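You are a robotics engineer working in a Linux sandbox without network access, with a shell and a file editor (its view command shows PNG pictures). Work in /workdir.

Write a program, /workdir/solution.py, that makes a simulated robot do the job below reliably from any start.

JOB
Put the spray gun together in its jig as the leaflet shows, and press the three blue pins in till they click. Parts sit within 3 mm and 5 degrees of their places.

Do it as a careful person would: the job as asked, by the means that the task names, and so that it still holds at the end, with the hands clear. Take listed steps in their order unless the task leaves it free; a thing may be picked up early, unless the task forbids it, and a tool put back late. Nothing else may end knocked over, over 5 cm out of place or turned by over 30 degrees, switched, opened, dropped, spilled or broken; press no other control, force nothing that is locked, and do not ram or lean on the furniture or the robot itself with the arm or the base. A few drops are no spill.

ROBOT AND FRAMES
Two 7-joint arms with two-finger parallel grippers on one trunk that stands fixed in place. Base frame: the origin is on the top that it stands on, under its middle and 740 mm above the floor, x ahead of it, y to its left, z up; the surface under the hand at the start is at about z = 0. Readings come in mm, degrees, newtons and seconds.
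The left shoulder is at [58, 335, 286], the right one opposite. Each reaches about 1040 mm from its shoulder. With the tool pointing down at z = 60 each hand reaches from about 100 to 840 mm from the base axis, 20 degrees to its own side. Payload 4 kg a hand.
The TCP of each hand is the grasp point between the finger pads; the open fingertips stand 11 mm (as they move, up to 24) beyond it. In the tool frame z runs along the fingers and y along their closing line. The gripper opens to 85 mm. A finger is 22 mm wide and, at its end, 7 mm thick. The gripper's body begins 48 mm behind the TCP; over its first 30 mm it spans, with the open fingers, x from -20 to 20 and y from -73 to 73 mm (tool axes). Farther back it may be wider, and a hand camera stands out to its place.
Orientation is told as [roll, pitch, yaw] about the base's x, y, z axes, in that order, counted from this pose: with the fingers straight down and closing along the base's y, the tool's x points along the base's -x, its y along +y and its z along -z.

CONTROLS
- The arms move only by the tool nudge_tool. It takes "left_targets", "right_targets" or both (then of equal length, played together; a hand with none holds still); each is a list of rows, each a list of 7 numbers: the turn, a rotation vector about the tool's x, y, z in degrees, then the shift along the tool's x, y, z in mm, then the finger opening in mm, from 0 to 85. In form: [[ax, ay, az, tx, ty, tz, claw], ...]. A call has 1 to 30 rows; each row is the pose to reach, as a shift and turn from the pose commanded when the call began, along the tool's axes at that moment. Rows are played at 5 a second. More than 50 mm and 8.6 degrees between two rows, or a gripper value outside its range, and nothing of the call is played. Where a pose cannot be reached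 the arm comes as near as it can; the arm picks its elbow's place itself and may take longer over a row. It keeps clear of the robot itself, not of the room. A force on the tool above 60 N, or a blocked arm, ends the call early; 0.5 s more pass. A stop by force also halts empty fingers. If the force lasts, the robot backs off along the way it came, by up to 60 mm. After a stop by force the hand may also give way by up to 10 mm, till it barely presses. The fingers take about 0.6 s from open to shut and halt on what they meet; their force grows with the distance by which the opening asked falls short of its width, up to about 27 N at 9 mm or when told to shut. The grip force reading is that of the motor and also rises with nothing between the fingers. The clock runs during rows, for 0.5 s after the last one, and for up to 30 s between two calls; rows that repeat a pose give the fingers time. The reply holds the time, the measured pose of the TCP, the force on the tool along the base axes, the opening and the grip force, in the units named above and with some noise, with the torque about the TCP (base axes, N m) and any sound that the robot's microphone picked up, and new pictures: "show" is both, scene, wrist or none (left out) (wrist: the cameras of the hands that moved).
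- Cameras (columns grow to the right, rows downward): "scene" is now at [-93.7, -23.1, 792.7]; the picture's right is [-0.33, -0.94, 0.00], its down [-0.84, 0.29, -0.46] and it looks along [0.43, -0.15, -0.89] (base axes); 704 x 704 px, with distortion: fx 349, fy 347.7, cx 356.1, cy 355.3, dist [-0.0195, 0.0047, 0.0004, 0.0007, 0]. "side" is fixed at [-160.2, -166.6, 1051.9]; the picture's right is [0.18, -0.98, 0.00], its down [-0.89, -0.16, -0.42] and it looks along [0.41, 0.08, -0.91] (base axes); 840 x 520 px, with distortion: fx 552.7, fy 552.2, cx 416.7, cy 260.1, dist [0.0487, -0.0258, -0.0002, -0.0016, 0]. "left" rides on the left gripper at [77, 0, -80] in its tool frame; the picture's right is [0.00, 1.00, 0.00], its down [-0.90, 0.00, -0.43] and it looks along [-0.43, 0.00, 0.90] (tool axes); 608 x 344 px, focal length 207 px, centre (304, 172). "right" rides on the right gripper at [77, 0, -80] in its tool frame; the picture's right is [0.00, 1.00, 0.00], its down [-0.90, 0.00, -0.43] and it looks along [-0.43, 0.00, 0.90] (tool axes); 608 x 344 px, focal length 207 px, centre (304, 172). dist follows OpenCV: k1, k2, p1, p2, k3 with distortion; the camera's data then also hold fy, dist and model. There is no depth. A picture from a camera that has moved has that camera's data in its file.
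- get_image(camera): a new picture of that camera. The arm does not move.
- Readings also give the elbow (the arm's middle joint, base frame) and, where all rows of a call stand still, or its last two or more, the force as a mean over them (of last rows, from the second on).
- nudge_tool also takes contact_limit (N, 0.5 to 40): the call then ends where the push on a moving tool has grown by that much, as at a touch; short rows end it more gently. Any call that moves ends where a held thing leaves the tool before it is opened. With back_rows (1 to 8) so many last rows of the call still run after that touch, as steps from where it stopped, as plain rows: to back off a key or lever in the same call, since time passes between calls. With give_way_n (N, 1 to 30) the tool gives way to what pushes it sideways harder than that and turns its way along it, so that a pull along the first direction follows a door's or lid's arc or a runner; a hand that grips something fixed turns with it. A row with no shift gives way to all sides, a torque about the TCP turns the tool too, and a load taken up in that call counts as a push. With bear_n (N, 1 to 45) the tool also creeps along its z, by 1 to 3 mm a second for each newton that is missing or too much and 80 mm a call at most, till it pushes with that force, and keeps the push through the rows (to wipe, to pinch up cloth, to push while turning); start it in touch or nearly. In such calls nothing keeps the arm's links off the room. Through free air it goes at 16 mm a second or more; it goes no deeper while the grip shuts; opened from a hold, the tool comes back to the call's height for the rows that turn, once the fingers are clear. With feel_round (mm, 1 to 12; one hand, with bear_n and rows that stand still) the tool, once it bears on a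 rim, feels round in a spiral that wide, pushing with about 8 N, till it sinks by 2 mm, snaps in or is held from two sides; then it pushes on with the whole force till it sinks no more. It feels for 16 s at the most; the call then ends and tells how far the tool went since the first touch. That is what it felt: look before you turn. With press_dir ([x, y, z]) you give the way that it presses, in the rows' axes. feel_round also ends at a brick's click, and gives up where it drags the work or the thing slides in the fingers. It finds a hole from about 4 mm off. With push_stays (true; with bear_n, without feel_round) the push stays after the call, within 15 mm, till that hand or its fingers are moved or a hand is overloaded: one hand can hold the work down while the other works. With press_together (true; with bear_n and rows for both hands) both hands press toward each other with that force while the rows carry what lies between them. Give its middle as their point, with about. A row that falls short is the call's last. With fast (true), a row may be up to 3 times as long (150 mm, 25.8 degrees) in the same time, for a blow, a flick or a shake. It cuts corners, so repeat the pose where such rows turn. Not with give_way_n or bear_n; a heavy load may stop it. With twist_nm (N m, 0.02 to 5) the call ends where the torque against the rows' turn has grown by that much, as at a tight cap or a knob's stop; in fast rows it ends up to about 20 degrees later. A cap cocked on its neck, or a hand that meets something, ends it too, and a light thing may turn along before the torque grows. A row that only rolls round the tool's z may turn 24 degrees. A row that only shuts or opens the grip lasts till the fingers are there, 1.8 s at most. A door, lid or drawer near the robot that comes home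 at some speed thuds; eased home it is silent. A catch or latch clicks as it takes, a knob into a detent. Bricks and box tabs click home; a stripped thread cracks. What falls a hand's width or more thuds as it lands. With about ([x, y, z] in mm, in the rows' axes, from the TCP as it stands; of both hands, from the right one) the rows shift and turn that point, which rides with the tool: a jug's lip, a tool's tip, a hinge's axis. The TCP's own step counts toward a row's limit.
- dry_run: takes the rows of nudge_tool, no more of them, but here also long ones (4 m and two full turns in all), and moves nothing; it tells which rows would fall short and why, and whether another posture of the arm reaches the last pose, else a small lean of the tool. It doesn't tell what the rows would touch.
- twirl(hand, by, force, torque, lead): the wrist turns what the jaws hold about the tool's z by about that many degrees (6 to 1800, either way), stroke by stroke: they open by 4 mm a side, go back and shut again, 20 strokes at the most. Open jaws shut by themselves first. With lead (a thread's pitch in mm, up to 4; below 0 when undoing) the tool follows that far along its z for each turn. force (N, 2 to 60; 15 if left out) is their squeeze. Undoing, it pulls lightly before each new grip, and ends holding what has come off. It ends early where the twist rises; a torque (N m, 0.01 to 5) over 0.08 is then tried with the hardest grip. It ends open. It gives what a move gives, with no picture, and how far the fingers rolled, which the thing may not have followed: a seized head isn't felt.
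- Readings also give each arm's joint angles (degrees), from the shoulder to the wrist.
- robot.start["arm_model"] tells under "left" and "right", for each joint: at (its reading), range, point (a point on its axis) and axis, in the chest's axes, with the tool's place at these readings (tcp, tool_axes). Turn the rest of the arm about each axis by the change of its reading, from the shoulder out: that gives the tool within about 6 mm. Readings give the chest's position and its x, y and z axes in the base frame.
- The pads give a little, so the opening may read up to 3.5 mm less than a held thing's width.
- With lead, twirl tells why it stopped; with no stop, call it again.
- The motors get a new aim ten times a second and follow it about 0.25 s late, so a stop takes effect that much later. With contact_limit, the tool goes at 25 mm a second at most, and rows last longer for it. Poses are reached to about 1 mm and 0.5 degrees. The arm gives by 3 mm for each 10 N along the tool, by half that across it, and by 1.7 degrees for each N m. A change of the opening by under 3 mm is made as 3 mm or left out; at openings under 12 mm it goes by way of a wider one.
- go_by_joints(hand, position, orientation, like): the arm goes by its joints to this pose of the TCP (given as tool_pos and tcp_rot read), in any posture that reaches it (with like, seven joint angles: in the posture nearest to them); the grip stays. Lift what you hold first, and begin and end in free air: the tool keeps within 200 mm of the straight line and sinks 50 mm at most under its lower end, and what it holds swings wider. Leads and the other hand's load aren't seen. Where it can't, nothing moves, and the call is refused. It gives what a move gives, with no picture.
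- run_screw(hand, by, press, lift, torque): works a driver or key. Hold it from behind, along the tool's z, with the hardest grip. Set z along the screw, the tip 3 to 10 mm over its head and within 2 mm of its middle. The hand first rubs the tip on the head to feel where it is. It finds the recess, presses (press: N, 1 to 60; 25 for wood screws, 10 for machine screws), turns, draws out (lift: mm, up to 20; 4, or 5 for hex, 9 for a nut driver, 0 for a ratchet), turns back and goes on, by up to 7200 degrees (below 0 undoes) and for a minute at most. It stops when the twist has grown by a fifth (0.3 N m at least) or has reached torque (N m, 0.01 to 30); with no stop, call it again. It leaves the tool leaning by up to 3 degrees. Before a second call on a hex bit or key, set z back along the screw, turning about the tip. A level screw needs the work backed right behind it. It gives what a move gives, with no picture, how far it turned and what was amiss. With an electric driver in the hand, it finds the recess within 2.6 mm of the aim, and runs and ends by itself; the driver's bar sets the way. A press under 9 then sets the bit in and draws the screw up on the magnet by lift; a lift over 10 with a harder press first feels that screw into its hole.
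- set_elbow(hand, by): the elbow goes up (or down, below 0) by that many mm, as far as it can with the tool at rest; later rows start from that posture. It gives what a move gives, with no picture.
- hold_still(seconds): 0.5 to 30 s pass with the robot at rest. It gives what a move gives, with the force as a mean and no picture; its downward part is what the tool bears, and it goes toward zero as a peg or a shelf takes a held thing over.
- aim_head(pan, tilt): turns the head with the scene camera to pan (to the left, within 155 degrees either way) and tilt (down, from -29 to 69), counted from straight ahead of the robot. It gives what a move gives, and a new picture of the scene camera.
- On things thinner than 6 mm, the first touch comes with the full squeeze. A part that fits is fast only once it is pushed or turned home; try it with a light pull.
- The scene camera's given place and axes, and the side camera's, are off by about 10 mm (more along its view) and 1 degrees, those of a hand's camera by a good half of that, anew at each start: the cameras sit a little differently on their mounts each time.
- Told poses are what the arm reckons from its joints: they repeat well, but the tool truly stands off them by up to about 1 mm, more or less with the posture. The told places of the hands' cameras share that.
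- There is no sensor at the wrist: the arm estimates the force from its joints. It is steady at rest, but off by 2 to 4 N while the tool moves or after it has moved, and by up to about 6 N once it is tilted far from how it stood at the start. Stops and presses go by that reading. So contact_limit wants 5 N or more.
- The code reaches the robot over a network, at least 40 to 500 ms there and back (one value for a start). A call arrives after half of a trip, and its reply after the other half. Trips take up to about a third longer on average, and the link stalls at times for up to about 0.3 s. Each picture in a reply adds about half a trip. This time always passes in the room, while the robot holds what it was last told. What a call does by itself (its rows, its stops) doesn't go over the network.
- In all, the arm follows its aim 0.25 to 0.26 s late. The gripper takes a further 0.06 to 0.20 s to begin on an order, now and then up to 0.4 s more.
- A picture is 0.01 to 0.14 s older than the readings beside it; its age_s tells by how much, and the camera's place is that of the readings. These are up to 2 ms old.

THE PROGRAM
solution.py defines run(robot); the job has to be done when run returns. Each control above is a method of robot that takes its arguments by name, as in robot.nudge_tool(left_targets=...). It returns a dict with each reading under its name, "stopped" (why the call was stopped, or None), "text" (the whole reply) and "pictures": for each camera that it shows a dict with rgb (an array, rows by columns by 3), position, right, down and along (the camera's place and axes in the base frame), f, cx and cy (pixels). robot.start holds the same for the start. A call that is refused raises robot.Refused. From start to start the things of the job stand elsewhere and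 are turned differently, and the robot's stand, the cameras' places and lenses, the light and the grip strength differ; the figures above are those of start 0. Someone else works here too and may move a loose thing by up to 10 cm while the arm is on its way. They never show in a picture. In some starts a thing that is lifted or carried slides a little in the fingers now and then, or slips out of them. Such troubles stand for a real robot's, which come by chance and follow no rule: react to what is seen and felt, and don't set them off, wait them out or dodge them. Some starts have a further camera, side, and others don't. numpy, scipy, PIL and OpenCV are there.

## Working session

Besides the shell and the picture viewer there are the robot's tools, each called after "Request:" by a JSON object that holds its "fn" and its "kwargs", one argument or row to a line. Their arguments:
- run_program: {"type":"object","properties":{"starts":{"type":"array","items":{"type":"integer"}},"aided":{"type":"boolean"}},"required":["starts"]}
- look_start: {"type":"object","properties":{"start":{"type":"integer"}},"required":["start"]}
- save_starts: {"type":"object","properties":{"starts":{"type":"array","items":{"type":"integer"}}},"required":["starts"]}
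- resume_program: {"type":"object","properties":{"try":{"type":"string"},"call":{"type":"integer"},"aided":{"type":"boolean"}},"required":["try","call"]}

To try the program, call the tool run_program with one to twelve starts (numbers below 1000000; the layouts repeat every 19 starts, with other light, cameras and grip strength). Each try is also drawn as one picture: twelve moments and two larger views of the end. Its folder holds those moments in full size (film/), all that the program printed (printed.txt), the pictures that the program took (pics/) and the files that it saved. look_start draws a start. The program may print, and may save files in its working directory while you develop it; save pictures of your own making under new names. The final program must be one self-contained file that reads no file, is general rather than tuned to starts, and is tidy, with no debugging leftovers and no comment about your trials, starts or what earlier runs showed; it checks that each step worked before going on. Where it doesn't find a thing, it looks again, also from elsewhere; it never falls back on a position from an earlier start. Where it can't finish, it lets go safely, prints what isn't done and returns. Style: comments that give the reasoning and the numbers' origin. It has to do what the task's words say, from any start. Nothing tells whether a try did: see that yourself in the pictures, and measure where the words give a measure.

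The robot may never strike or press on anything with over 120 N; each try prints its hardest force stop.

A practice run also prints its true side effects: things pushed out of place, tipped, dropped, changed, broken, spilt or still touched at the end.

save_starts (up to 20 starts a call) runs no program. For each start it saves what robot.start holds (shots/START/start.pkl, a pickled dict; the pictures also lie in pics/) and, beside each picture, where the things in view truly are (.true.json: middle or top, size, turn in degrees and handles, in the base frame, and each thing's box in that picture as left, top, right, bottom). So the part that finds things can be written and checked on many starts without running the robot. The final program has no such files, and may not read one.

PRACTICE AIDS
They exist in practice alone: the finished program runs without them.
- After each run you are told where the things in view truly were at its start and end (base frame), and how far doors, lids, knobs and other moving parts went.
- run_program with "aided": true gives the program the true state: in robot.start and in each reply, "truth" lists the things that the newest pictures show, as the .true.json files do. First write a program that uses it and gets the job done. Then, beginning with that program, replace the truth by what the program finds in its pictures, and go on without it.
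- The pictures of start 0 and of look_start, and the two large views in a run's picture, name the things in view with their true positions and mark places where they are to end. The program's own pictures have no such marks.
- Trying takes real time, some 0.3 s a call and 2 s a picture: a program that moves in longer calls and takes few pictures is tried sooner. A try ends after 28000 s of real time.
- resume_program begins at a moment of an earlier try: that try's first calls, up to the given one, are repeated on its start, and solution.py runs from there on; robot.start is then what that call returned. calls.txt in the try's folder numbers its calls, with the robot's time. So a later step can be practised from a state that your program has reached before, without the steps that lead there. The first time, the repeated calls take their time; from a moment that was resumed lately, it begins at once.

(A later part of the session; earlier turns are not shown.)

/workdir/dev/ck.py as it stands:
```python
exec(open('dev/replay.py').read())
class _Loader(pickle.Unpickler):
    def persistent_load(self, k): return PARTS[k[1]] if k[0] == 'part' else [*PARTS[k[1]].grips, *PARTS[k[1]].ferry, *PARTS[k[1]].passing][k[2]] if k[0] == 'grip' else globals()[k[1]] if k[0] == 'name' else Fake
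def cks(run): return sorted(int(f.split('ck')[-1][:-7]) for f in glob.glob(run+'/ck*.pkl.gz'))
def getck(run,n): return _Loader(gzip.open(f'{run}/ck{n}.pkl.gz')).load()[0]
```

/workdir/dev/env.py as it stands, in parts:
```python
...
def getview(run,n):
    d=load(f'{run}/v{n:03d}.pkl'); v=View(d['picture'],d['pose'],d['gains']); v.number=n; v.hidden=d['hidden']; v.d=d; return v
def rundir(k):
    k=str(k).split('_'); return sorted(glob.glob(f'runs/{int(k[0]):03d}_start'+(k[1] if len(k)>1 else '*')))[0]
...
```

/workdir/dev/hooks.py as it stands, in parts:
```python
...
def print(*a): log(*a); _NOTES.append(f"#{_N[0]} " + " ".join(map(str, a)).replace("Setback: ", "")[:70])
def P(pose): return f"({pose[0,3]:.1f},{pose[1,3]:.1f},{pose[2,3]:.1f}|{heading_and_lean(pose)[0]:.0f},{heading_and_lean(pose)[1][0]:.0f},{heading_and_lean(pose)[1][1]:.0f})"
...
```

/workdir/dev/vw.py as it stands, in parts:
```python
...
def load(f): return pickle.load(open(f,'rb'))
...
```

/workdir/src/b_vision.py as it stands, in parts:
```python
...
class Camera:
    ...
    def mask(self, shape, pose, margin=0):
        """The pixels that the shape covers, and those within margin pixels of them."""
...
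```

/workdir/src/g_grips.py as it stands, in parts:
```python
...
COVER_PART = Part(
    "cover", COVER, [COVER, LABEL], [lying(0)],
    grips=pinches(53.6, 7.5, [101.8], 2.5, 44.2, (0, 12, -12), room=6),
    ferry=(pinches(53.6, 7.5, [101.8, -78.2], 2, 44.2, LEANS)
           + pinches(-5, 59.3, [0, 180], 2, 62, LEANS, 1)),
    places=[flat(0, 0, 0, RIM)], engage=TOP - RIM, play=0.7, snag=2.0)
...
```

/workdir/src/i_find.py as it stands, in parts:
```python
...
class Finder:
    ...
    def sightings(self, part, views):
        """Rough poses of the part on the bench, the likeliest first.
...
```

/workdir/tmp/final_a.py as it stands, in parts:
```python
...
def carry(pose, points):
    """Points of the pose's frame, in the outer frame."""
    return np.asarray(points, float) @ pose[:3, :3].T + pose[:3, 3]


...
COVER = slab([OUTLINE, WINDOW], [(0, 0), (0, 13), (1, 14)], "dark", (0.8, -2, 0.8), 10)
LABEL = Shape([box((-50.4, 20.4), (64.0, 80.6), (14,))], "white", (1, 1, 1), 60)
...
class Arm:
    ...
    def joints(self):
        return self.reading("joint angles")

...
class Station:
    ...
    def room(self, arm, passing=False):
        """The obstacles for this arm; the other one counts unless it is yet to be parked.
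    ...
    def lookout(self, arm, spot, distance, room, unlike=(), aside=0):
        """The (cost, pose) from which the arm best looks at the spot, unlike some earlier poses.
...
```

View /workdir/tmp/a.png

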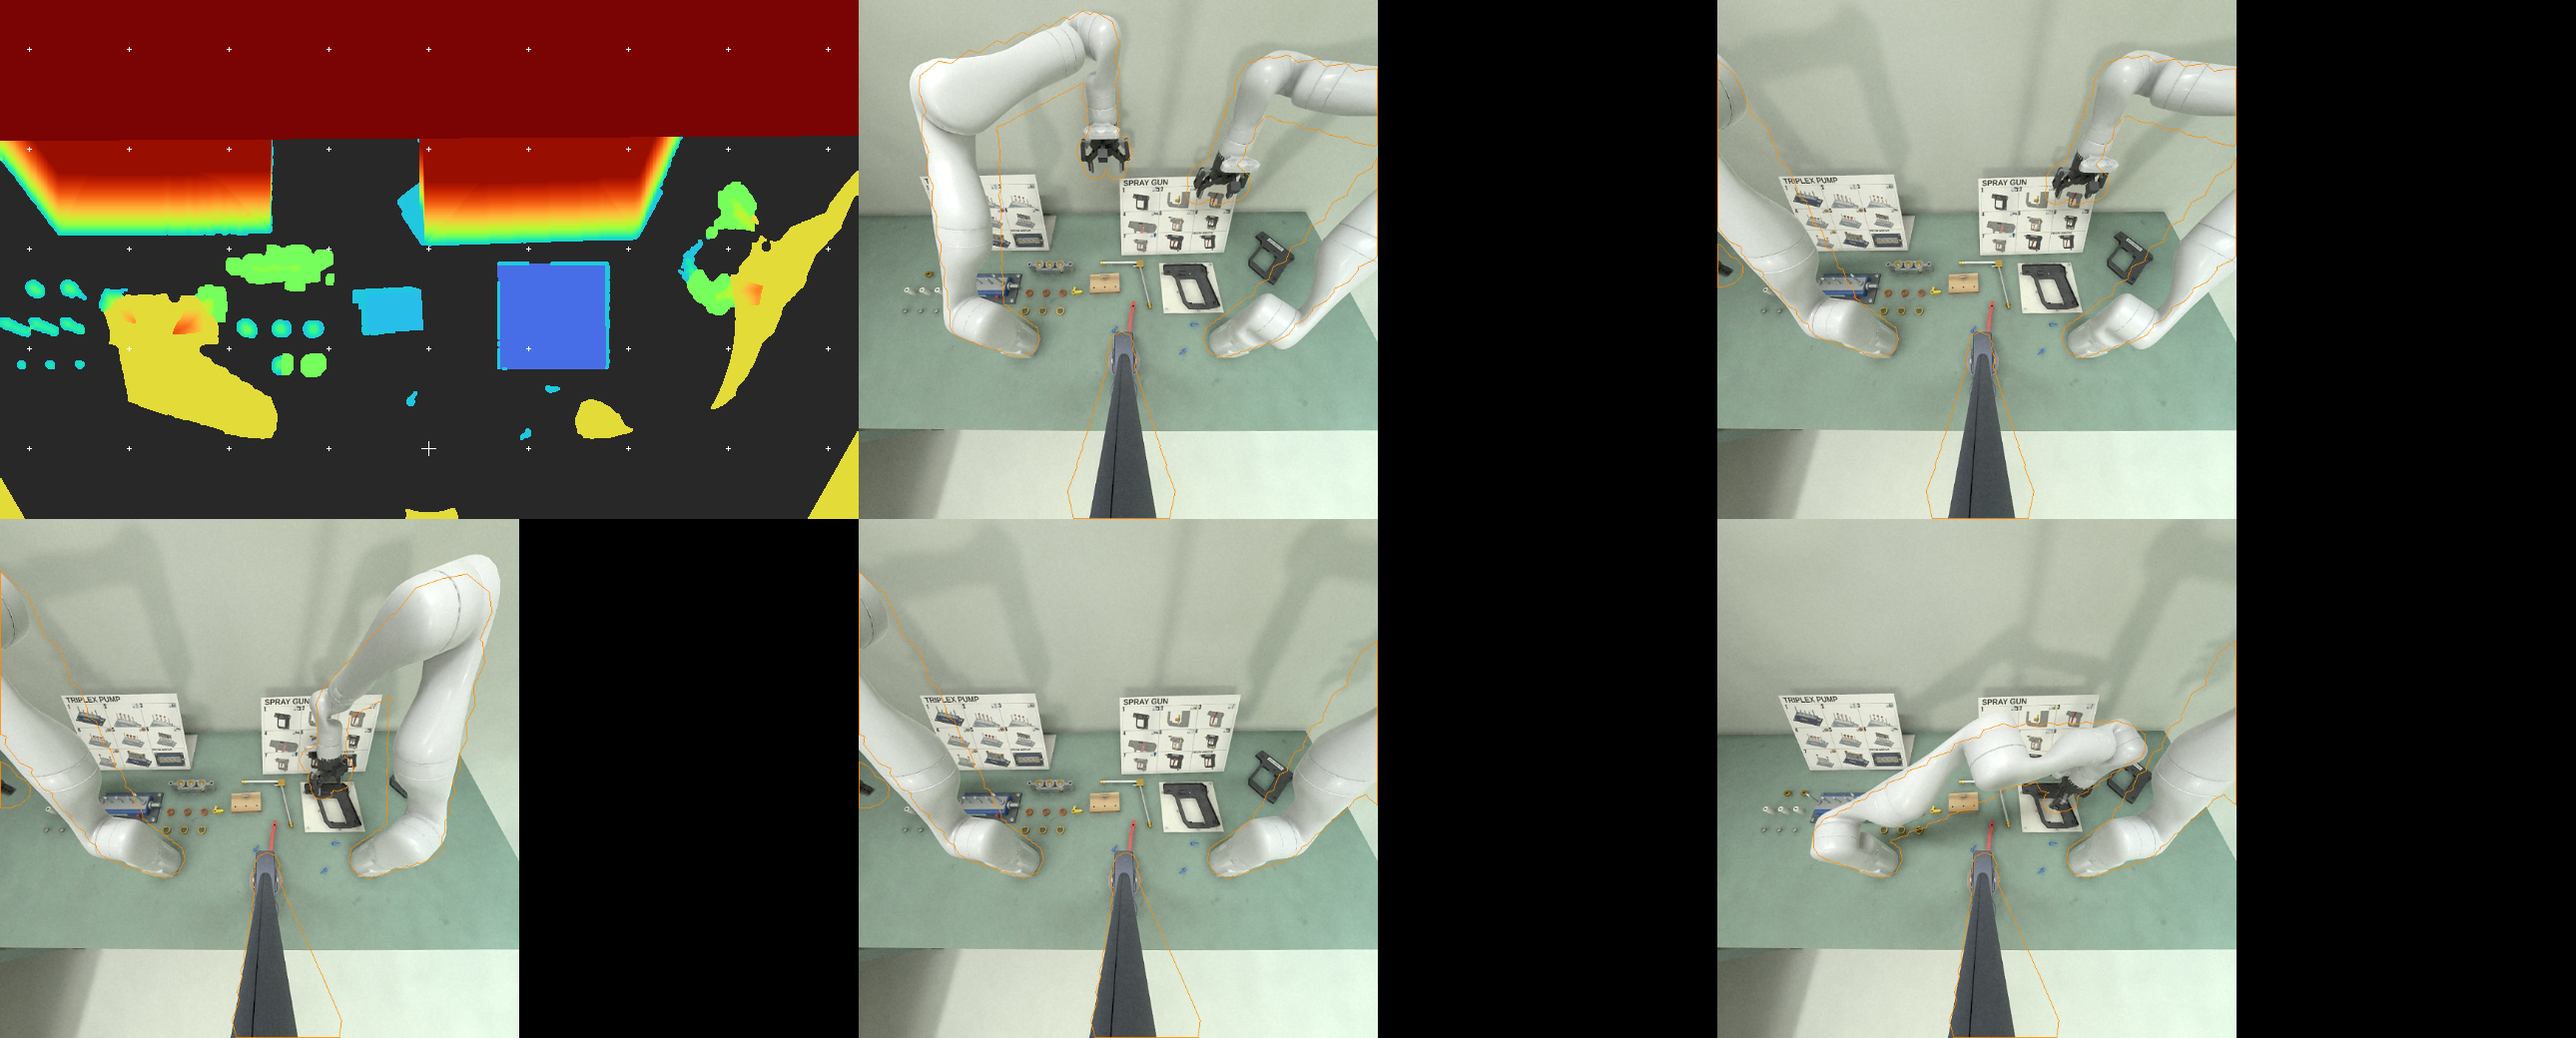

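```bash
cd /workdir && cat src/f_arm.py && ls runs/041_start113/x* && cat dev/replay.py
```

```text
# ----------------------------------------------------------------------------
# Moving an arm.
# ----------------------------------------------------------------------------

JUMP = 60  # degrees; no joint turns that far between two neighbouring poses of a smooth path


class Mishap(Exception):
    """A step didn't go as meant; it can be tried again."""

    weight = 1  # how many of a part's tries it uses up


class Missing(Mishap):
    """A search of the whole bench has come to nothing."""

    weight = 4


class Refusal(Mishap):
    """A move can't be made, or not to its end, though nothing was touched."""


def tool_pose(place, yaw, lean=0.0):
    """The tool pointing down, its camera toward yaw; lean tips the fingers toward that side."""
    return flat(*place[:2], yaw + 180, place[2]) @ frame(turn=(0, lean, 0)) @ DOWN


def heading_and_lean(pose):
    """The tool's turn, split into a turn about the upright and a tilt before it."""
    x, y, z, w = Rotation.from_matrix((pose @ DOWN)[:3, :3]).as_quat()
    heading = np.degrees(2 * np.arctan2(z, w))
    return heading, turn_of(flat(0, 0, -heading) @ pose @ DOWN)


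class Arm:
    """One arm with its hand and camera."""

    def __init__(self, station, side):
        self.station, self.side = station, side
        self.chain = Chain(station.reply, side)
        self.aim, self.opening = self.pose, 85.0  # as last commanded
        self.mount = None  # the camera's true place in its told one, once it is measured
        self.load = None  # (shape, pose in the tool frame) of what the hand holds

    def reading(self, name):
        return np.array(self.station.reply[f"{self.side}_{name}"], float)

    @property
    def pose(self):
        turn = Rotation.from_euler("xyz", self.reading("tcp_rot"), degrees=True)
        return frame(self.reading("tool_pos"), turn.as_rotvec(degrees=True)) @ DOWN

    @property
    def joints(self):
        return self.reading("joint angles")

    @property
    def gap(self):
        return float(self.reading("finger_gap"))

    @property
    def downward(self):
        """In the axes of the next call's rows."""
        return (-self.aim[2, :3]).tolist()

    def skin(self):
        """Points round the hand and its load, in the tool frame."""
        points = hand_points(5 * round(self.gap / 5))
        if self.load:
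            shape, held = self.load
            points = np.vstack([points, carry(held, shape.corners[::3])])
        return points

    def strain(self, joints, room):
        """A cost for each posture: near a joint's end, a singular point or an obstacle.

        It sets in about 20 degrees or 25 mm before these.  A high elbow is preferred.
        """
        if not len(joints):
            return np.zeros(0)
        slack = np.minimum(joints - self.chain.low, self.chain.high - joints)
        slack[:, 3] = np.minimum(slack[:, 3] + 3, joints[:, 3] - 18)  # a straight elbow is weak
        balls = self.chain.forward(joints)[1]
        headroom = room.headroom(balls[:, 3:])  # the first three balls are the shoulder's own
        sunk = (self.chain.shoulder[2] + self.chain.links[0] - balls[:, 8, 2]) / 200
        cost = ((np.maximum(22 - slack, 0) / 9) ** 2).sum(1) + sunk ** 2
        cost += (np.maximum(18 - np.abs(joints[:, [1, 5]]), 0) / 12).sum(1) ** 2
        cost += np.maximum(25 - headroom, 0) / 12
        return np.where((slack.min(1) > 5) & (headroom > 0), cost, np.inf)

    def cost(self, pose, room, points, above=0):
        """How bad the best way is to stand in this pose; points are the hand's skin.

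        What is lower than the level above doesn't count as an obstacle.
        """
        rub = room.rub(np.maximum(carry(pose, points), (-np.inf, -np.inf, above)))
        if rub > 20:  # about a whole fingertip
            return np.inf
        return 2 * rub + self.strain(self.chain.postures(pose), room).min(initial=np.inf)

    def paths(self, goal, room):
        """Rows of poses from here to the goal, the low and straight ones first.

        The others bend round the shoulder, or away from what stands behind the jig.  The
        tool turns the short way, or as the joints would take it, or the long way; or it
        does all of its turning at one end.
        """
        start, shoulder = self.pose, complex(*self.chain.shoulder[:2])
        (heading, lean), (last_heading, last_lean) = map(heading_and_lean, (start, goal))
        a, b = (complex(*pose[:2, 3]) - shoulder for pose in (start, goal))
        back = complex(*self.station.jig[:2, 1])
        ways = [lambda t: a + (b - a) * t, lambda t: a * (b / a) ** t,
                lambda t: a + (b - a) * t - 90 * np.sqrt(4 * t * (1 - t)) * back]

        def shares(angle):  # steps of 45 mm and 18 degrees are well under the hand's own size
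            return np.linspace(0, 1, int(max(abs(b - a) / 45, angle / 18, 2)) + 2)

        def turning(turn):
            tilt = last_lean - lean
            return np.array([flat(0, 0, heading + t * turn) @ frame(turn=lean + t * tilt) @ DOWN
                             for t in shares(max(abs(turn), np.linalg.norm(tilt)))])

        short = (last_heading - heading + 180) % 360 - 180
        turns = [turning(short), turning(short - np.copysign(360, short))]
        rows = list(itertools.product(turns, ways))
        for row in turns:
            first, last = np.repeat(row[[0, -1], None], len(row), 1)
            rows += [(np.vstack([row, last]), lambda t: ways[0](np.maximum(2 * t - 1, 0))),
                     (np.vstack([first, row]), lambda t: ways[0](np.minimum(2 * t, 1)))]
        ends = self.chain.postures(goal)
        if len(ends):
            change = ends - self.joints
            change = change[np.argmin(self.strain(ends, room) + abs(change).max(1) / 100)]
            swung = self.chain.forward(self.joints + np.outer(shares(abs(change).max()), change))[0]
            rows[3:3] = [(swung, ways[0]), (swung, None)]
        for rise, (row, way) in itertools.product((0, 50, 130, 240), rows):
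            row, t = row.copy(), np.linspace(0, 1, len(row))
            if way:
                row[:, 0, 3], row[:, 1, 3] = (shoulder + way(t)).real, (shoulder + way(t)).imag
            row[:, 2, 3] = start[2, 3] + t * (goal[2, 3] - start[2, 3]) + rise
            steps = np.linspace(0, rise, 1 + round(rise / 48))
            yield np.array([shifted(start, z * UP) for z in steps] + list(row[1:-1])
                           + [shifted(goal, z * UP) for z in steps[::-1]])

    def thread(self, poses, room):
        """The cheapest unbroken row of postures through the poses (Viterbi), and its cost."""
        layers, choices, total = [self.joints[None]], [], np.zeros(1)
        for k, pose in enumerate(poses[1:], 2):
            postures = self.chain.postures(pose)
            if not len(postures):
                return None, np.inf
            jump = np.abs(postures[:, None] - layers[-1]).max(2)
            step = total + (jump / 40) ** 2 + 60 * (jump > JUMP)
            weight = 2.0 if k == len(poses) else 0.15  # the hand works at the end
            total = step.min(1) + weight * self.strain(postures, room)
            layers.append(postures)
            choices.append(step.argmin(1))
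        picks = [total.argmin()]
        for choice in choices[::-1]:
            picks.insert(0, choice[picks[0]])
        return [layer[k] for layer, k in zip(layers, picks)], total.min()

    def swing(self, start, first, last, room, rubs):
        """Whether the straight way between two postures is as free as one with these rubs.

        start is the tool's pose in the first of them.
        """
        shares = np.linspace(0, 1, 4 + int(np.abs(last - first).max() / 5))[:, None]
        poses, balls = self.chain.forward(first + shares * (last - first))
        poses[:, :3, 3] += (1 - shares) * (start[:3, 3] - poses[0, :3, 3])
        places = poses[:, :3, 3]
        ends = places[[0, -1], 2]
        # go_by_joints would make a detour of its own for a wide or a deep swing, and a
        # load is kept low so that it can't fall far.
        stray = np.linalg.norm(places - places[0] - shares * (places[-1] - places[0]), axis=1)
        if (stray.max() > 130 or places[:, 2].min() < ends.min() - 25
                or (self.load and places[:, 2].max() > ends.max() + 25)
                or room.headroom(balls[1:, 3:]).min() < -15):
            return False
        skin = self.skin()
        own = np.array([room.rub(carry(pose, skin)) for pose in poses])
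        return own.max() < rubs.max() + 0.1 and own.mean() < rubs.mean() + 0.03

    def hop(self, pose, posture):
        """One move by the joints; tells whether the robot took the order."""
        turn = Rotation.from_matrix((pose @ DOWN)[:3, :3])
        try:
            self.station.call("go_by_joints", hand=self.side, position=pose[:3, 3].tolist(),
                              orientation=turn.as_euler("xyz", degrees=True).tolist(),
                              like=posture.tolist())
        except Refusal:
            return False
        self.arrive(pose)
        try:
            self.check(pose, 8)
        finally:
            if self.station.reply["stopped"]:  # it may have met what the map lacks: rise off that
                self.nudge((shifted(self.aim, 50 * UP), self.opening, 12))
        return True

    def route(self, goal, room):
        """The best of the paths: its poses, its postures, and how much the hand rubs in each."""
        skin, routes = self.skin(), []
        for order, poses in enumerate(self.paths(goal, room)):
            rubs = np.array([room.rub(carry(pose, skin)) for pose in poses])
            extra = rubs.max() - max(rubs[0], rubs[-1]) + rubs[1:-1].mean()
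            postures, cost = self.thread(poses, room) if extra < 3 + rubs[0] else (None, np.inf)
            if cost == np.inf:
                continue
            # Where a joint has to unwind, the hand swings off the path.  Unless that swing
            # is known to be free, it is the last choice, and only high over the bench.
            for k, (a, b) in enumerate(itertools.pairwise(postures)):
                pair = slice(k, k + 2)
                if np.abs(b - a).max() > JUMP and not self.swing(poses[k], a, b, room, rubs[pair]):
                    cost += 100 if poses[pair, 2, 3].min() > 230 else np.inf
            routes.append((cost + 40 * extra + 0.4 * order, poses, postures, rubs))
            if cost < 25 and extra < 0.05:
                break
        cost, *best = min(routes, key=lambda route: route[0], default=[np.inf])
        if cost == np.inf:
            raise Refusal("the arm finds no free way")
        return best

    def follow(self, room, poses, postures, rubs):
        """Go along a route, in as few joint moves as keep clear of the room."""
        here = 0
        while here < len(poses) - 1:
            for k in range(len(poses) - 1, here, -1):
                free = k == here + 1 or self.swing(self.pose, self.joints, postures[k], room,
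                                                   rubs[here:k + 1])
                if free and self.hop(poses[k], postures[k]):
                    break
            else:
                self.glide(poses[k])
            here = k

    def travel(self, goal):
        """Go through free air to the goal; failing that, by way of an upright pose over it."""
        room = self.station.room(self, passing=True)
        try:
            self.follow(room, *self.route(goal, room))
        except Refusal:
            with contextlib.suppress(Refusal):
                upright = flat(*goal[:2, 3], heading_and_lean(goal)[0], goal[2, 3] + 80) @ DOWN
                self.follow(room, *self.route(upright, room))
            self.follow(room, *self.route(goal, room))

    def check(self, goal, within):
        """Raise if the last move was stopped, or didn't end within so many mm of its goal."""
        if self.station.reply["stopped"]:
            raise Mishap(self.station.reply["stopped"].split(";")[0])
        if apart(self.pose, goal)[0] > within:
            raise Refusal("a move fell short")

    def nudge(self, *legs, **options):
        """Go along straight legs, each (goal, opening, mm a row); tells what stopped the move."""
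        rows, last = [], self.aim
        for goal, opening, stride in legs:
            step, claw = inverse(last) @ goal, float(np.clip(opening, 0, 85))
            distance, angle = apart(last, goal)
            # A row may turn by 8.6 degrees at the most.
            for share in np.linspace(0, 1, int(max(distance / stride, angle / 6)) + 2)[1:]:
                row = inverse(self.aim) @ last @ frame(share * step[:3, 3], share * turn_of(step))
                rows.append([*turn_of(row).tolist(), *row[:3, 3].tolist(), claw])
            last, self.opening = goal, opening
        rows.append(rows[-1])  # the arm follows its aim about one row late
        reply = self.station.call("nudge_tool", **{self.side + "_targets": rows}, **options)
        self.arrive(last)
        return reply["stopped"]

    def arrive(self, goal):
        """Rows count from the commanded pose: the goal, unless the arm ended elsewhere."""
        missed = self.station.reply["stopped"] or apart(self.pose, goal)[0] > 3
        self.aim = self.pose if missed else goal

    def glide(self, goal, opening=None, stride=25):
        """A short straight move that should meet nothing."""
        self.nudge((goal, self.opening if opening is None else opening, stride))
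        self.check(goal, 4)

    def set_fingers(self, opening):
        self.nudge((self.aim, opening, 1))
runs/041_start113/x130.pkl.gz
exec(open('dev/env.py').read())
class Fake:
    class Refused(Exception): pass
def station_at(run,n):
    d=gett(run,n); st=Station.__new__(Station); st.reply=d['reply']; st.robot=Fake; st.jig=d['jig']; st.heights=np.float32(d['heights'])
    st.arms=[Arm(st,'right'),Arm(st,'left')]; st.parked=set()
    arm=next(a for a in st.arms if a.side==d['side'])
    if d['load'] is not None: arm.load=(globals()[d['shape']],d['load'])
    return st,arm,d['goal']
def P(pose): return f"({pose[0,3]:.1f},{pose[1,3]:.1f},{pose[2,3]:.1f}|{heading_and_lean(pose)[0]:.0f},{heading_and_lean(pose)[1][0]:.0f},{heading_and_lean(pose)[1][1]:.0f})"
```

```bash
cd /workdir && cat > tmp/q.py <<'E'
exec(open('dev/ck.py').read())
run=rundir('41_113')
job=getck(run,130); st=job.station
print([ (a.side,P(a.pose),a.joints.round()) for a in st.arms], [a.side for a in st.parked], job.arm.side)
part=COVER_PART
g=next(job.finder.sightings(part,st.overviews)); print(g[:3,3])
spot=carry(g,part.shape.middle); dist=150+part.shape.size/2
for arm in st.arms:
    print(arm.side, [ (c, None if p is None else P(p)) for c,p in [st.lookout(arm,spot,dist,st.room(arm,passing=True))]])
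E
python3 tmp/q.py; grep -n "" runs/041_start113/calls.txt | sed -n 128,134p | cut -c1-300
```

```text
[('right', '(172.6,-640.3,339.7|200,0,0)', array([  7.,  14.,  96.,  99., -14.,  82., 110.])), ('left', '(288.5,-297.9,84.9|190,-9,1)', array([ 71.,  72.,   3.,  23.,  -1.,  94., -80.]))] ['right'] left
[ 396.29 -594.41    0.  ]
right [(np.float64(0.27379255279207043), '(366.0,-611.8,145.9|210,0,25)')]
left [(np.float64(4.736148812142535), '(345.9,-509.3,110.4|120,-0,55)')]
128:128 370.6 s nudge_tool
129:129 373.6 s nudge_tool
130:130 374.0 s get_image
131:131 388.2 s go_by_joints
132:132 394.5 s go_by_joints
133:133 395.8 s aim_head
134:134 396.4 s get_image
```

```bash
cd /workdir && sed -n 1,150p src/b_vision.py
```

```text
# ----------------------------------------------------------------------------
# Pictures, and the fit of a known shape to the edges in them.
# ----------------------------------------------------------------------------

BENCH_RGB = np.array([100.0, 120.0, 100.0])  # every picture is scaled to show the bench so


class Camera:
    """A pinhole with OpenCV's distortion; size is the picture's (columns, rows)."""

    def __init__(self, pose, f, centre, size, dist=None):
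        self.pose, self.f, self.centre, self.size, self.dist = pose, f, centre, size, dist

    @property
    def eye(self):
        return self.pose[:3, 3]

    def depth(self, points):
        return (points - self.eye) @ self.pose[:3, 2]

    def project(self, points):
        local = (points - self.eye) @ self.pose[:3, :3]
        p = local[..., :2] / np.maximum(local[..., 2:], 1.0)
        if self.dist is not None:
            k1, k2, p1, p2, k3 = self.dist
            p = np.clip(p, -1.6, 1.6)  # outside the picture the polynomial folds back
            x, y = p[..., 0], p[..., 1]
            r2 = x * x + y * y
            k = 1 + r2 * (k1 + r2 * (k2 + r2 * k3))
            p = np.stack([x * k + 2 * p1 * x * y + p2 * (r2 + 2 * x * x),
                          y * k + 2 * p2 * x * y + p1 * (r2 + 2 * y * y)], -1)
        return np.clip(p * self.f + self.centre, -2e4, 2e4)

    def on_plane(self, pixels, z):
        """Where these pixels' rays meet the level z; far away for rays that miss it."""
        p = (np.asarray(pixels, float) - self.centre) / self.f
        if self.dist is not None:
            p = cv2.undistortPoints(p.reshape(-1, 1, 2), np.eye(3),
                                    np.array(self.dist)).reshape(p.shape)
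        rays = p @ self.pose[:3, :2].T + self.pose[:3, 2]
        return self.eye + rays * (z - self.eye[2]) / np.minimum(rays[..., 2:], -1e-3)

    def inside(self, pixels, margin=3):
        return ((pixels > margin) & (pixels < self.size - 1 - margin)).all(-1)

    def mask(self, shape, pose, margin=0):
        """The pixels that the shape covers, and those within margin pixels of them."""
        covered = np.zeros(self.size[::-1], np.uint8)
        for piece in shape.pieces:
            corners = carry(pose, piece)
            if self.depth(corners).max() > 0:
                corners = np.int32(np.round(self.project(corners) * 16))
                cv2.fillConvexPoly(covered, cv2.convexHull(corners), 1, shift=4)
        for rings in shape.faces:
            rings = [np.int32(np.round(self.project(carry(pose, r)) * 16)) for r in rings]
            cv2.fillPoly(covered, rings, 1, shift=4)
        return cv2.dilate(covered, np.ones((2 * margin + 1,) * 2)) if margin else covered


def told_pose(picture):
    axes = np.array([picture["right"], picture["down"], picture["along"]], float).T
    return frame(picture["position"], Rotation.from_matrix(axes).as_rotvec(degrees=True))


class View(Camera):
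    """A picture, with the pose of its camera; gains takes out the colour cast."""

    def __init__(self, picture, pose, gains=1.0):
        self.rgb = np.float32(picture["rgb"][..., :3] * gains)
        # The told centre counts from the picture's corner, OpenCV's from a pixel's middle.
        super().__init__(pose, np.array([picture["f"], picture.get("fy") or picture["f"]]),
                         np.array([picture["cx"], picture["cy"]]) - 0.5,
                         np.array(self.rgb.shape[1::-1]), picture.get("dist"))
        self.hidden = np.zeros(self.rgb.shape[:2], np.uint8)  # where the robot is in the way

    @property
    @functools.lru_cache(maxsize=2)  # they take three times the picture's memory
    def colours(self):
        """The classes of pixels; each limit lies between two neighbouring colours of the scene.

        Logs of the ratios of red and blue to green don't change in a shadow; 0 is the bench.
        """
        rgb = cv2.GaussianBlur(self.rgb, (0, 0), 0.6)
        log = np.log(rgb + 6) - np.log(BENCH_RGB + 6)
        red, blue, light = log[..., 0] - log[..., 1], log[..., 2] - log[..., 1], rgb.mean(2)
        # A lamp's glare turns yellow pale, but it is then lighter than the bench and less red
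        # than wood.
        brass = ((red < 0.5) & (blue < -0.35)) | ((red < 0.21) & (blue < -0.12) & (light > 140))
        green = red + 0.3 * blue < 0.07  # daylight trades a little red for blue
        # A spring's turns are thin, bright and grey, and 7 px apart at the most.
        thin = morph(log[..., 2], cv2.MORPH_TOPHAT, 7) > 0.22
        turns = thin & (abs(red - blue) < 0.4) & (light > 60)
        return {name: np.float32(pixels) for name, pixels in {
            "bench": green & ~brass & (abs(blue - red) < 0.28) & (red > -0.15) & (light > 20),
            "red": (red > 0.55) & (blue > -0.2),
            "blue": blue - red > 0.35,
            "yellow": brass,
            "metal": np.maximum(brass, 0.7 * ~green),  # brass, with steel as a weaker sign
            "wood": (red > 0.24) & (red < 0.5) & (blue > -0.38) & (blue < -0.05),
            "dark": ~green & (light < 100) & (abs(red - blue) < 0.22),
            "white": ~green & (light > 110) & (abs(red - blue) < 0.25),
            "coil": morph(morph(turns, cv2.MORPH_CLOSE, 9), cv2.MORPH_OPEN, 5),
        }.items()}

    def seen(self, points):
        """The pixels of these points, and which of them are in open view."""
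        pixels = self.project(points)
        free = sample(self.hidden, pixels, cv2.INTER_NEAREST) == 0
        return pixels, free & self.inside(pixels) & (self.depth(points) > 0)


def colour_gains(picture):
    """The factors that turn this camera's green of the bench into BENCH_RGB."""
    view = View(picture, told_pose(picture))
    ahead = box(np.arange(100, 600, 8), np.arange(-300, 300, 8), (0,))
    pixels, seen = view.seen(ahead)
    rgb = sample(cv2.blur(view.rgb, (5, 5)), pixels[seen]) + 3
    green = np.log(rgb[:, 1]) - np.log(rgb[:, ::2]).mean(1)
    # The bench is about 18 % greener than grey; at least the greenest fifth is taken for it.
    return BENCH_RGB / (np.median(rgb[green >= min(0.12, np.quantile(green, 0.8))], 0) - 3)


def morph(image, operation, size):
    return cv2.morphologyEx(np.float32(image), operation,
                            cv2.getStructuringElement(cv2.MORPH_ELLIPSE, (size, size)))


def sample(image, pixels, how=cv2.INTER_LINEAR):
    """The image at an array of pixel places."""
    if not pixels.size:
        return np.zeros(pixels.shape[:-1] + image.shape[2:], image.dtype)
    grid = np.float32(pixels).reshape(len(pixels), -1, 2)
    values = cv2.remap(image, grid, None, how, borderMode=cv2.BORDER_REPLICATE)
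    return values.reshape(pixels.shape[:-1] + image.shape[2:])


def outline(view, shape, pose, spacing=2.5):
    """Points of the shape on its silhouette, with the outward normals in the picture."""
    points, normals = [], []
    for piece in shape.pieces:
        pixels = view.project(carry(pose, piece))
        hull = cv2.convexHull(np.float32(pixels), returnPoints=False).ravel()
        after = np.roll(hull, -1)
        sides = pixels[after] - pixels[hull]
        lengths = np.linalg.norm(sides, axis=1)
        ends = np.cumsum(lengths)
        along = np.arange(spacing / 2, min(ends[-1], 3000), spacing)
        k = np.searchsorted(ends, along)
        share = (1 - (ends[k] - along) / lengths[k])[:, None]
        points.append(piece[hull[k]] * (1 - share) + piece[after[k]] * share)
```

```bash
cd /workdir && cat > tmp/q.py <<'E'
exec(open('dev/ck.py').read())
rows=[]
for run in sorted(glob.glob('runs/03[4-9]_*')+glob.glob('runs/04*')):
    try: F=load(run+'/fits.pkl')
    except Exception: continue
    last={}
    for f in F:
        if f[0][1]=='COVER' and len(f)==2: last[f[0][0]]=f[0][2]
    for n,pose in last.items():
        try: v=getview(run,n)
        except Exception: continue
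        t=[x for x in v.d['truth'] or [] if x['name']=='gun cover']
        if not t: continue
        err=np.linalg.norm(carry(pose,COVER.middle)[:2]-t[0]['centre'][:2])
        m=(v.mask(COVER,pose)>0)&(v.hidden==0)
        m=cv2.erode(np.uint8(m),np.ones((5,5)))>0
        l=(v.mask(LABEL,pose)>0)&(v.hidden==0)
        c=v.colours
        if m.sum()<100: continue
        rows.append((run[5:],n,round(err),round(pose[2,3]),m.sum(),c['dark'][m].mean().round(2),np.maximum(c['yellow'],c['red'])[m].mean().round(4),l.sum(),c['white'][l].mean().round(2) if l.any() else -1))
good=[r for r in rows if r[2]<6]
print(len(good)); 
for k in (5,6,8): print(k,np.quantile([r[k] for r in good],[0,.02,.1,.5,.9,.98,1]))
for r in rows:
    if r[2]>=6 or r[6]>0.004: print(*r)
E
python3 tmp/q.py | tail -40
```

```text
035_start86 88 1 20 39281 0.88 0.0074 4904 0.82
035_start87 91 1 20 33630 0.78 0.0072 3786 0.95
036_start183 120 2 20 40270 0.89 0.0086 4574 0.79
036_start202 123 0 20 37581 0.88 0.0077 4229 0.82
036_start89 100 30 3 12178 0.6 0.0 823 0.0
036_start89 117 0 20 45565 0.86 0.0068 6079 0.87
036_start90 118 1 20 38511 0.88 0.0075 4773 0.79
039_start101 129 28 4 11196 0.7 0.0 1022 0.0
039_start101 143 1 20 28276 0.9 0.0088 2663 0.88
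039_start102 82 10 -1 10405 0.76 0.0 852 0.77
039_start102 100 1 20 28885 0.65 0.0057 3251 0.9
039_start103 103 0 20 33226 0.87 0.0077 3742 0.94
039_start104 100 117 26 16317 0.39 0.0182 1221 0.44
039_start104 120 1 20 37944 0.86 0.0083 4325 0.91
039_start105 88 48 1 11354 0.44 0.0 901 0.0
039_start105 104 0 20 34377 0.86 0.0081 4143 0.92
039_start106 74 33 8 12098 0.51 0.0 1037 0.0
039_start106 90 1 20 33478 0.88 0.0064 3804 0.92
039_start108 119 1 20 37203 0.86 0.0085 4562 0.96
039_start110 89 35 4 10553 0.59 0.0 983 0.0
039_start110 102 1 20 29431 0.79 0.0083 3199 0.98
039_start111 73 104 13 13058 0.47 0.0136 1028 0.18
039_start111 86 1 20 32145 0.66 0.0086 3620 1.0
039_start97 109 1 20 28368 0.9 0.0089 2671 0.87
041_start109 205 366 6 10654 0.66 0.1528 856 0.53
041_start109 207 211 40 11840 0.06 0.0 780 0.0
041_start109 210 1460 -1 19070 0.75 0.0 1422 0.0
041_start109 219 1464 14 16397 0.56 1e-04 1308 0.0
041_start109 223 373 26 16266 0.58 0.1104 1221 0.53
041_start109 225 148 15 13751 0.21 0.0 877 0.89
041_start109 256 0 20 39656 0.85 0.0079 4946 0.94
041_start113 142 357 39 18092 0.51 0.0853 1631 0.32
041_start113 144 330 40 16520 0.48 0.0913 1465 0.09
041_start113 146 402 8 13925 0.17 0.1131 1301 0.35
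041_start113 148 355 8 39434 0.61 0.1281 4921 0.65
041_start113 158 985 -22 2896 0.0 0.0 30 0.0
041_start114 243 118 22 14193 0.52 0.0 1173 0.25
041_start114 254 119 21 13742 0.53 0.0 1102 0.25
041_start114 269 1 20 27707 0.89 0.0097 2588 0.97
041_start115 339 1 20 40437 0.85 0.009 4990 0.99
```

```bash
cd /workdir && awk '/===== cover/{f=1} f' runs/041_start109/log.txt | grep -v "    fit v" | cut -c1-200 | head -70
```

```text
===== cover at call 185
    options (276.3,-554.9,0.0|[0. 0. 9.]) 120 rD0:inf rD2:inf lD0:inf lD1:inf rub 430.8
  #186 513s r go (394.9,-488.0,188.8|210,0,-20) q[-28,28,-20,99,23,72,28]  
    options (274.5,-559.3,-0.1|[ 0.  -0.   9.3]) 0 rD0:4.6 rD2:6.2 rF3:16.8 rF8:16.8 rub 0.0
  #188 517s r go (321.5,-250.4,113.8|192,0,0) q[-7,18,-28,133,16,32,-22]  
    sits safety catch False
  #190 523s r go (246.9,-191.0,83.4|90,0,25) q[92,38,52,129,-15,45,-119]  
    sits safety catch True
    sits trigger True
    blob v189 coil (369.5,-177.9,20.4|[  0.   0. -87.]) moved [ 0.3 -0.9] 0.84
    sits spring True
    sits valve False
  #192 525s r go (298.3,-141.6,167.0|90,-0,25) q[82,28,40,111,0,64,-133]  
    sits valve True
  #194 530s r go (326.0,-544.0,68.4|-69,0,-0) q[5,42,65,126,-56,48,-152]  
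  #196 534s r nu (325.7,-543.3,23.6|-69,0,-0) gap 56.0 F[0, -2, 2]  
  #197 536s r nu (325.7,-543.3,23.7|-69,0,-0) gap 44.4 F[0, -1, 0]  
  #198 538s r nu (326.1,-543.6,72.3|-69,-0,-0) gap 31.6 F[1, 0, -1] stopped in row 7 (right hand): the held thing left the tool; the commanded pose is now the 
      TRUTH gun cover [274, -562, 7, 9, 0]
  #199 541s r go (325.7,-543.5,312.6|-35,-0,-0) q[28,32,105,102,-31,87,-134]  
  #200 550s r go (321.7,-250.8,167.6|192,-0,-0) q[82,20,83,130,-26,51,29]  
  #201 552s r go (322.3,-250.1,71.3|192,0,-0) q[58,31,56,138,-50,34,50]  
Setback: the cover slipped out of the fingers.
  #202 554s r nu (322.4,-250.0,71.3|192,0,0) gap 6.0 F[1, 0, 2]  
  #203 556s r nu (322.1,-250.5,116.5|192,0,-0) gap 84.8 F[1, 0, 0]  
===== cover at call 203
  #204 564s r go (297.2,-168.3,166.1|120,-0,25) q[112,34,78,125,-11,50,-88]  
    sits cover False
    options (313.2,-197.6,0.0|[0. 0. 0.]) 120 rF3:22.2 rF8:22.2 rF13:23.7 rF18:23.7 rub 84.5
  #206 566s r go (297.5,-168.6,145.7|120,0,25) q[103,30,63,126,-2,45,-101]  
    options (-176.2,676.5,0.0|[  0.   0. 165.]) 120 rD0:inf rD2:inf lD0:inf lD1:inf rub 840.0
  #208 588s r go (173.0,-639.7,340.1|200,0,0) q[8,14,97,100,-14,82,110]  
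  #209 592s l go (-175.8,679.7,149.8|240,0,10) q[-146,26,-20,108,-1,44,68]  
  #211 596s l go (172.7,640.2,340.1|160,-0,0) q[-136,21,-88,96,21,84,66]  
    options (-174.9,728.3,0.0|[  0.   0. 153.]) 120 rD0:inf rD2:inf lD0:inf lD1:inf rub 661.2
  #218 611s l go (-205.6,711.7,146.2|210,-0,25) q[-150,38,-15,92,-17,60,117]  
    options (238.9,-99.8,0.0|[0. 0. 0.]) 120 lF8:22.5 lF3:22.6 lF13:23.3 lF18:23.3 rub 20.9
  #220 618s l go (397.6,618.9,276.2|209,7,-10) q[-53,30,-16,75,2,87,9]  
  #221 624s l go (395.8,16.8,276.4|210,-13,14) q[44,31,-15,75,22,89,-91]  
  #222 627s l go (210.1,-117.2,145.4|210,-0,25) q[77,40,-14,88,33,70,-135]  
    options (238.9,-299.9,0.0|[0. 0. 0.]) 120 lF13:24.3 lF18:24.3 lF8:24.4 lF9:25.1 rub 81.2
  #224 634s l go (223.2,-270.9,145.3|120,-0,25) q[61,40,-29,91,48,37,-56]  
    options (273.8,-562.5,-0.3|[ 0.6 -0.   8.6]) 0 rF13:30.3 rF15:31.0 rF19:32.4 rF18:35.1 rub 0.0
  #226 645s l go (189.6,336.7,274.9|147,0,9) q[-108,45,-149,132,24,81,-17]  
  #227 649s l go (172.9,640.4,339.7|160,0,0) q[-135,27,-95,96,27,87,58]  
  #228 653s r go (259.8,-504.5,64.5|188,0,0) q[-11,27,40,140,-43,25,96]  
  #230 657s r nu (258.7,-504.0,20.8|188,-0,-0) gap 76.0 F[0, -1, 2]  
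  #231 659s r nu (258.8,-504.2,21.0|188,-0,-0) gap 62.0 F[0, -1, 4]  
  #232 661s r nu (259.4,-503.4,68.1|188,-0,-0) gap 62.0 F[1, 0, -2] off[-0.6  0.7  0.9]  
      TRUTH gun cover [274, -562, 54, 8, 0]
  #233 666s r go (259.3,-503.0,308.0|193,-0,-0) q[56,21,123,113,-18,80,85] off[-0.5  0.6  0.8]  
      TRUTH gun cover [279, -560, 294, 13, 0]
  #234 671s r go (169.7,-58.8,308.4|210,-0,0) q[145,32,116,109,-29,86,7] off[-0.  -0.1  0.3]  
      TRUTH gun cover [205, -107, 295, 30, 0]
  #235 676s r go (144.9,67.9,67.4|210,0,-0) q[100,36,32,114,-30,39,-19] off[-0.6  0.4  0.4]  
      TRUTH gun cover [180, 19, 54, 30, 0]
  #236 679s r nu (144.4,68.4,20.7|210,-0,-0) gap 62.0 F[1, -2, 2] off[0.1 0.3 0.6]  
      TRUTH gun cover [180, 20, 7, 30, 0]
    lower cover short 0.1
  #237 680s r nu (144.4,68.1,20.0|210,-0,-0) gap 68.5 F[2, -2, 2] off[ 0.2  0.  -0.1]  
  #238 683s r nu (144.6,68.2,65.4|210,-0,0) gap 85.3 F[1, 0, 1]  
    options (179.0,19.6,0.0|[ 0.  0. 30.]) 120 rD2:10.7 lD1:12.4 lD0:12.9 rD0:13.5 rub 0.0
  #239 690s r go (150.5,37.5,145.8|150,0,25) q[93,30,1,105,23,61,-137]  
    options (178.1,20.3,-0.0|[-0.   0.  29.9]) 0 rD2:10.7 lD1:12.4 lD0:13.0 rD0:13.5 rub 0.0
  #241 698s r go (326.1,-250.6,115.1|192,-0,-12) q[15,22,0,122,-1,47,-3]  
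    sits safety catch False
  #243 705s r go (246.8,-191.1,83.0|90,0,25) q[91,37,51,129,-14,44,-120]  
    sits safety catch True
    sits trigger True
    blob v242 coil (369.0,-178.2,20.0|[  0.    0.  -83.9]) moved [-0.1 -1. ] 0.84
```

```bash
cd /workdir && grep -l "TRAVEL FAILED" runs/03[3-9]*/log.txt runs/04*/log.txt | while read f; do echo $f $(grep -c "TRAVEL FAILED" $f); grep "TRAVEL FAILED" $f | head -3; done
```

```text
runs/034_start74/log.txt 1
   TRAVEL FAILED 100 (372.1,-251.0,71.9|192,0,0) stopped (right hand): the held thing left the tool
runs/035_start145/log.txt 1
   TRAVEL FAILED 278 (408.4,-1.9,85.8|20,0,-30) stopped (right hand): the held thing left the tool
runs/035_start164/log.txt 2
   TRAVEL FAILED 54 (370.9,112.4,75.9|30,-0,-0) stopped (left hand): the held thing left the tool
   TRAVEL FAILED 139 (449.2,-71.4,72.0|102,-0,-0) stopped (right hand): the held thing left the tool
runs/035_start80/log.txt 1
   TRAVEL FAILED 123 (265.0,57.1,74.8|-30,-0,-15) stopped (right hand): the held thing left the tool
runs/035_start81/log.txt 1
   TRAVEL FAILED 81 (337.8,-192.1,78.8|190,-0,-0) stopped (right hand): the held thing left the tool
runs/035_start86/log.txt 1
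   TRAVEL FAILED 140 (310.0,-289.1,85.3|130,0,-30) stopped (right hand): the held thing left the tool
runs/036_start202/log.txt 2
   TRAVEL FAILED 67 (496.1,140.0,76.5|180,-0,30) stopped (left hand): the held thing left the tool
   TRAVEL FAILED 131 (407.5,140.0,75.3|-0,0,-15) stopped (right hand): the held thing left the tool
runs/036_start90/log.txt 1
   TRAVEL FAILED 187 (378.7,-23.2,72.8|75,0,0) stopped (right hand): the held thing left the tool
runs/038_start97/log.txt 2
   TRAVEL FAILED 16 (69.0,-119.6,72.1|-60,-0,55) the arm finds no free way
   TRAVEL FAILED 18 (33.1,-193.8,66.7|100,0,65) the arm finds no free way
runs/039_start101/log.txt 1
   TRAVEL FAILED 38 (377.0,-96.1,76.0|174,0,-0) stopped (right hand): the held thing left the tool
runs/039_start109/log.txt 1
   TRAVEL FAILED 96 (337.1,-242.8,78.0|190,0,-0) stopped (left hand): the held thing left the tool
runs/039_start97/log.txt 1
   TRAVEL FAILED 134 (405.0,-72.0,85.3|-10,0,-30) stopped (right hand): the held thing left the tool
runs/040_start102/log.txt 1
   TRAVEL FAILED 43 (158.2,149.7,78.1|150,-0,15) stopped (right hand): the held thing left the tool
runs/040_start109/log.txt 2
   TRAVEL FAILED 28 (345.4,-373.9,77.0|210,-0,-0) stopped (right hand): the held thing left the tool
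   TRAVEL FAILED 42 (380.8,106.5,78.5|60,0,-30) stopped (right hand): the held thing left the tool
runs/041_start109/log.txt 2
   TRAVEL FAILED 138 (146.9,-35.6,75.0|130,30,-0) stopped (left hand): the held thing left the tool
   TRAVEL FAILED 162 (337.3,-242.8,78.9|190,-0,-0) stopped (left hand): the held thing left the tool
runs/041_start113/log.txt 2
   TRAVEL FAILED 130 (345.9,-509.3,110.4|120,-0,55) the arm finds no free way
   TRAVEL FAILED 130 (-226.5,652.1,145.9|210,0,25) the arm finds no free way
runs/041_start114/log.txt 2
   TRAVEL FAILED 90 (393.5,-179.2,78.4|187,-0,-0) stopped (right hand): the held thing left the tool
   TRAVEL FAILED 217 (387.0,-242.7,78.9|190,-0,0) stopped (right hand): the held thing left the tool
```

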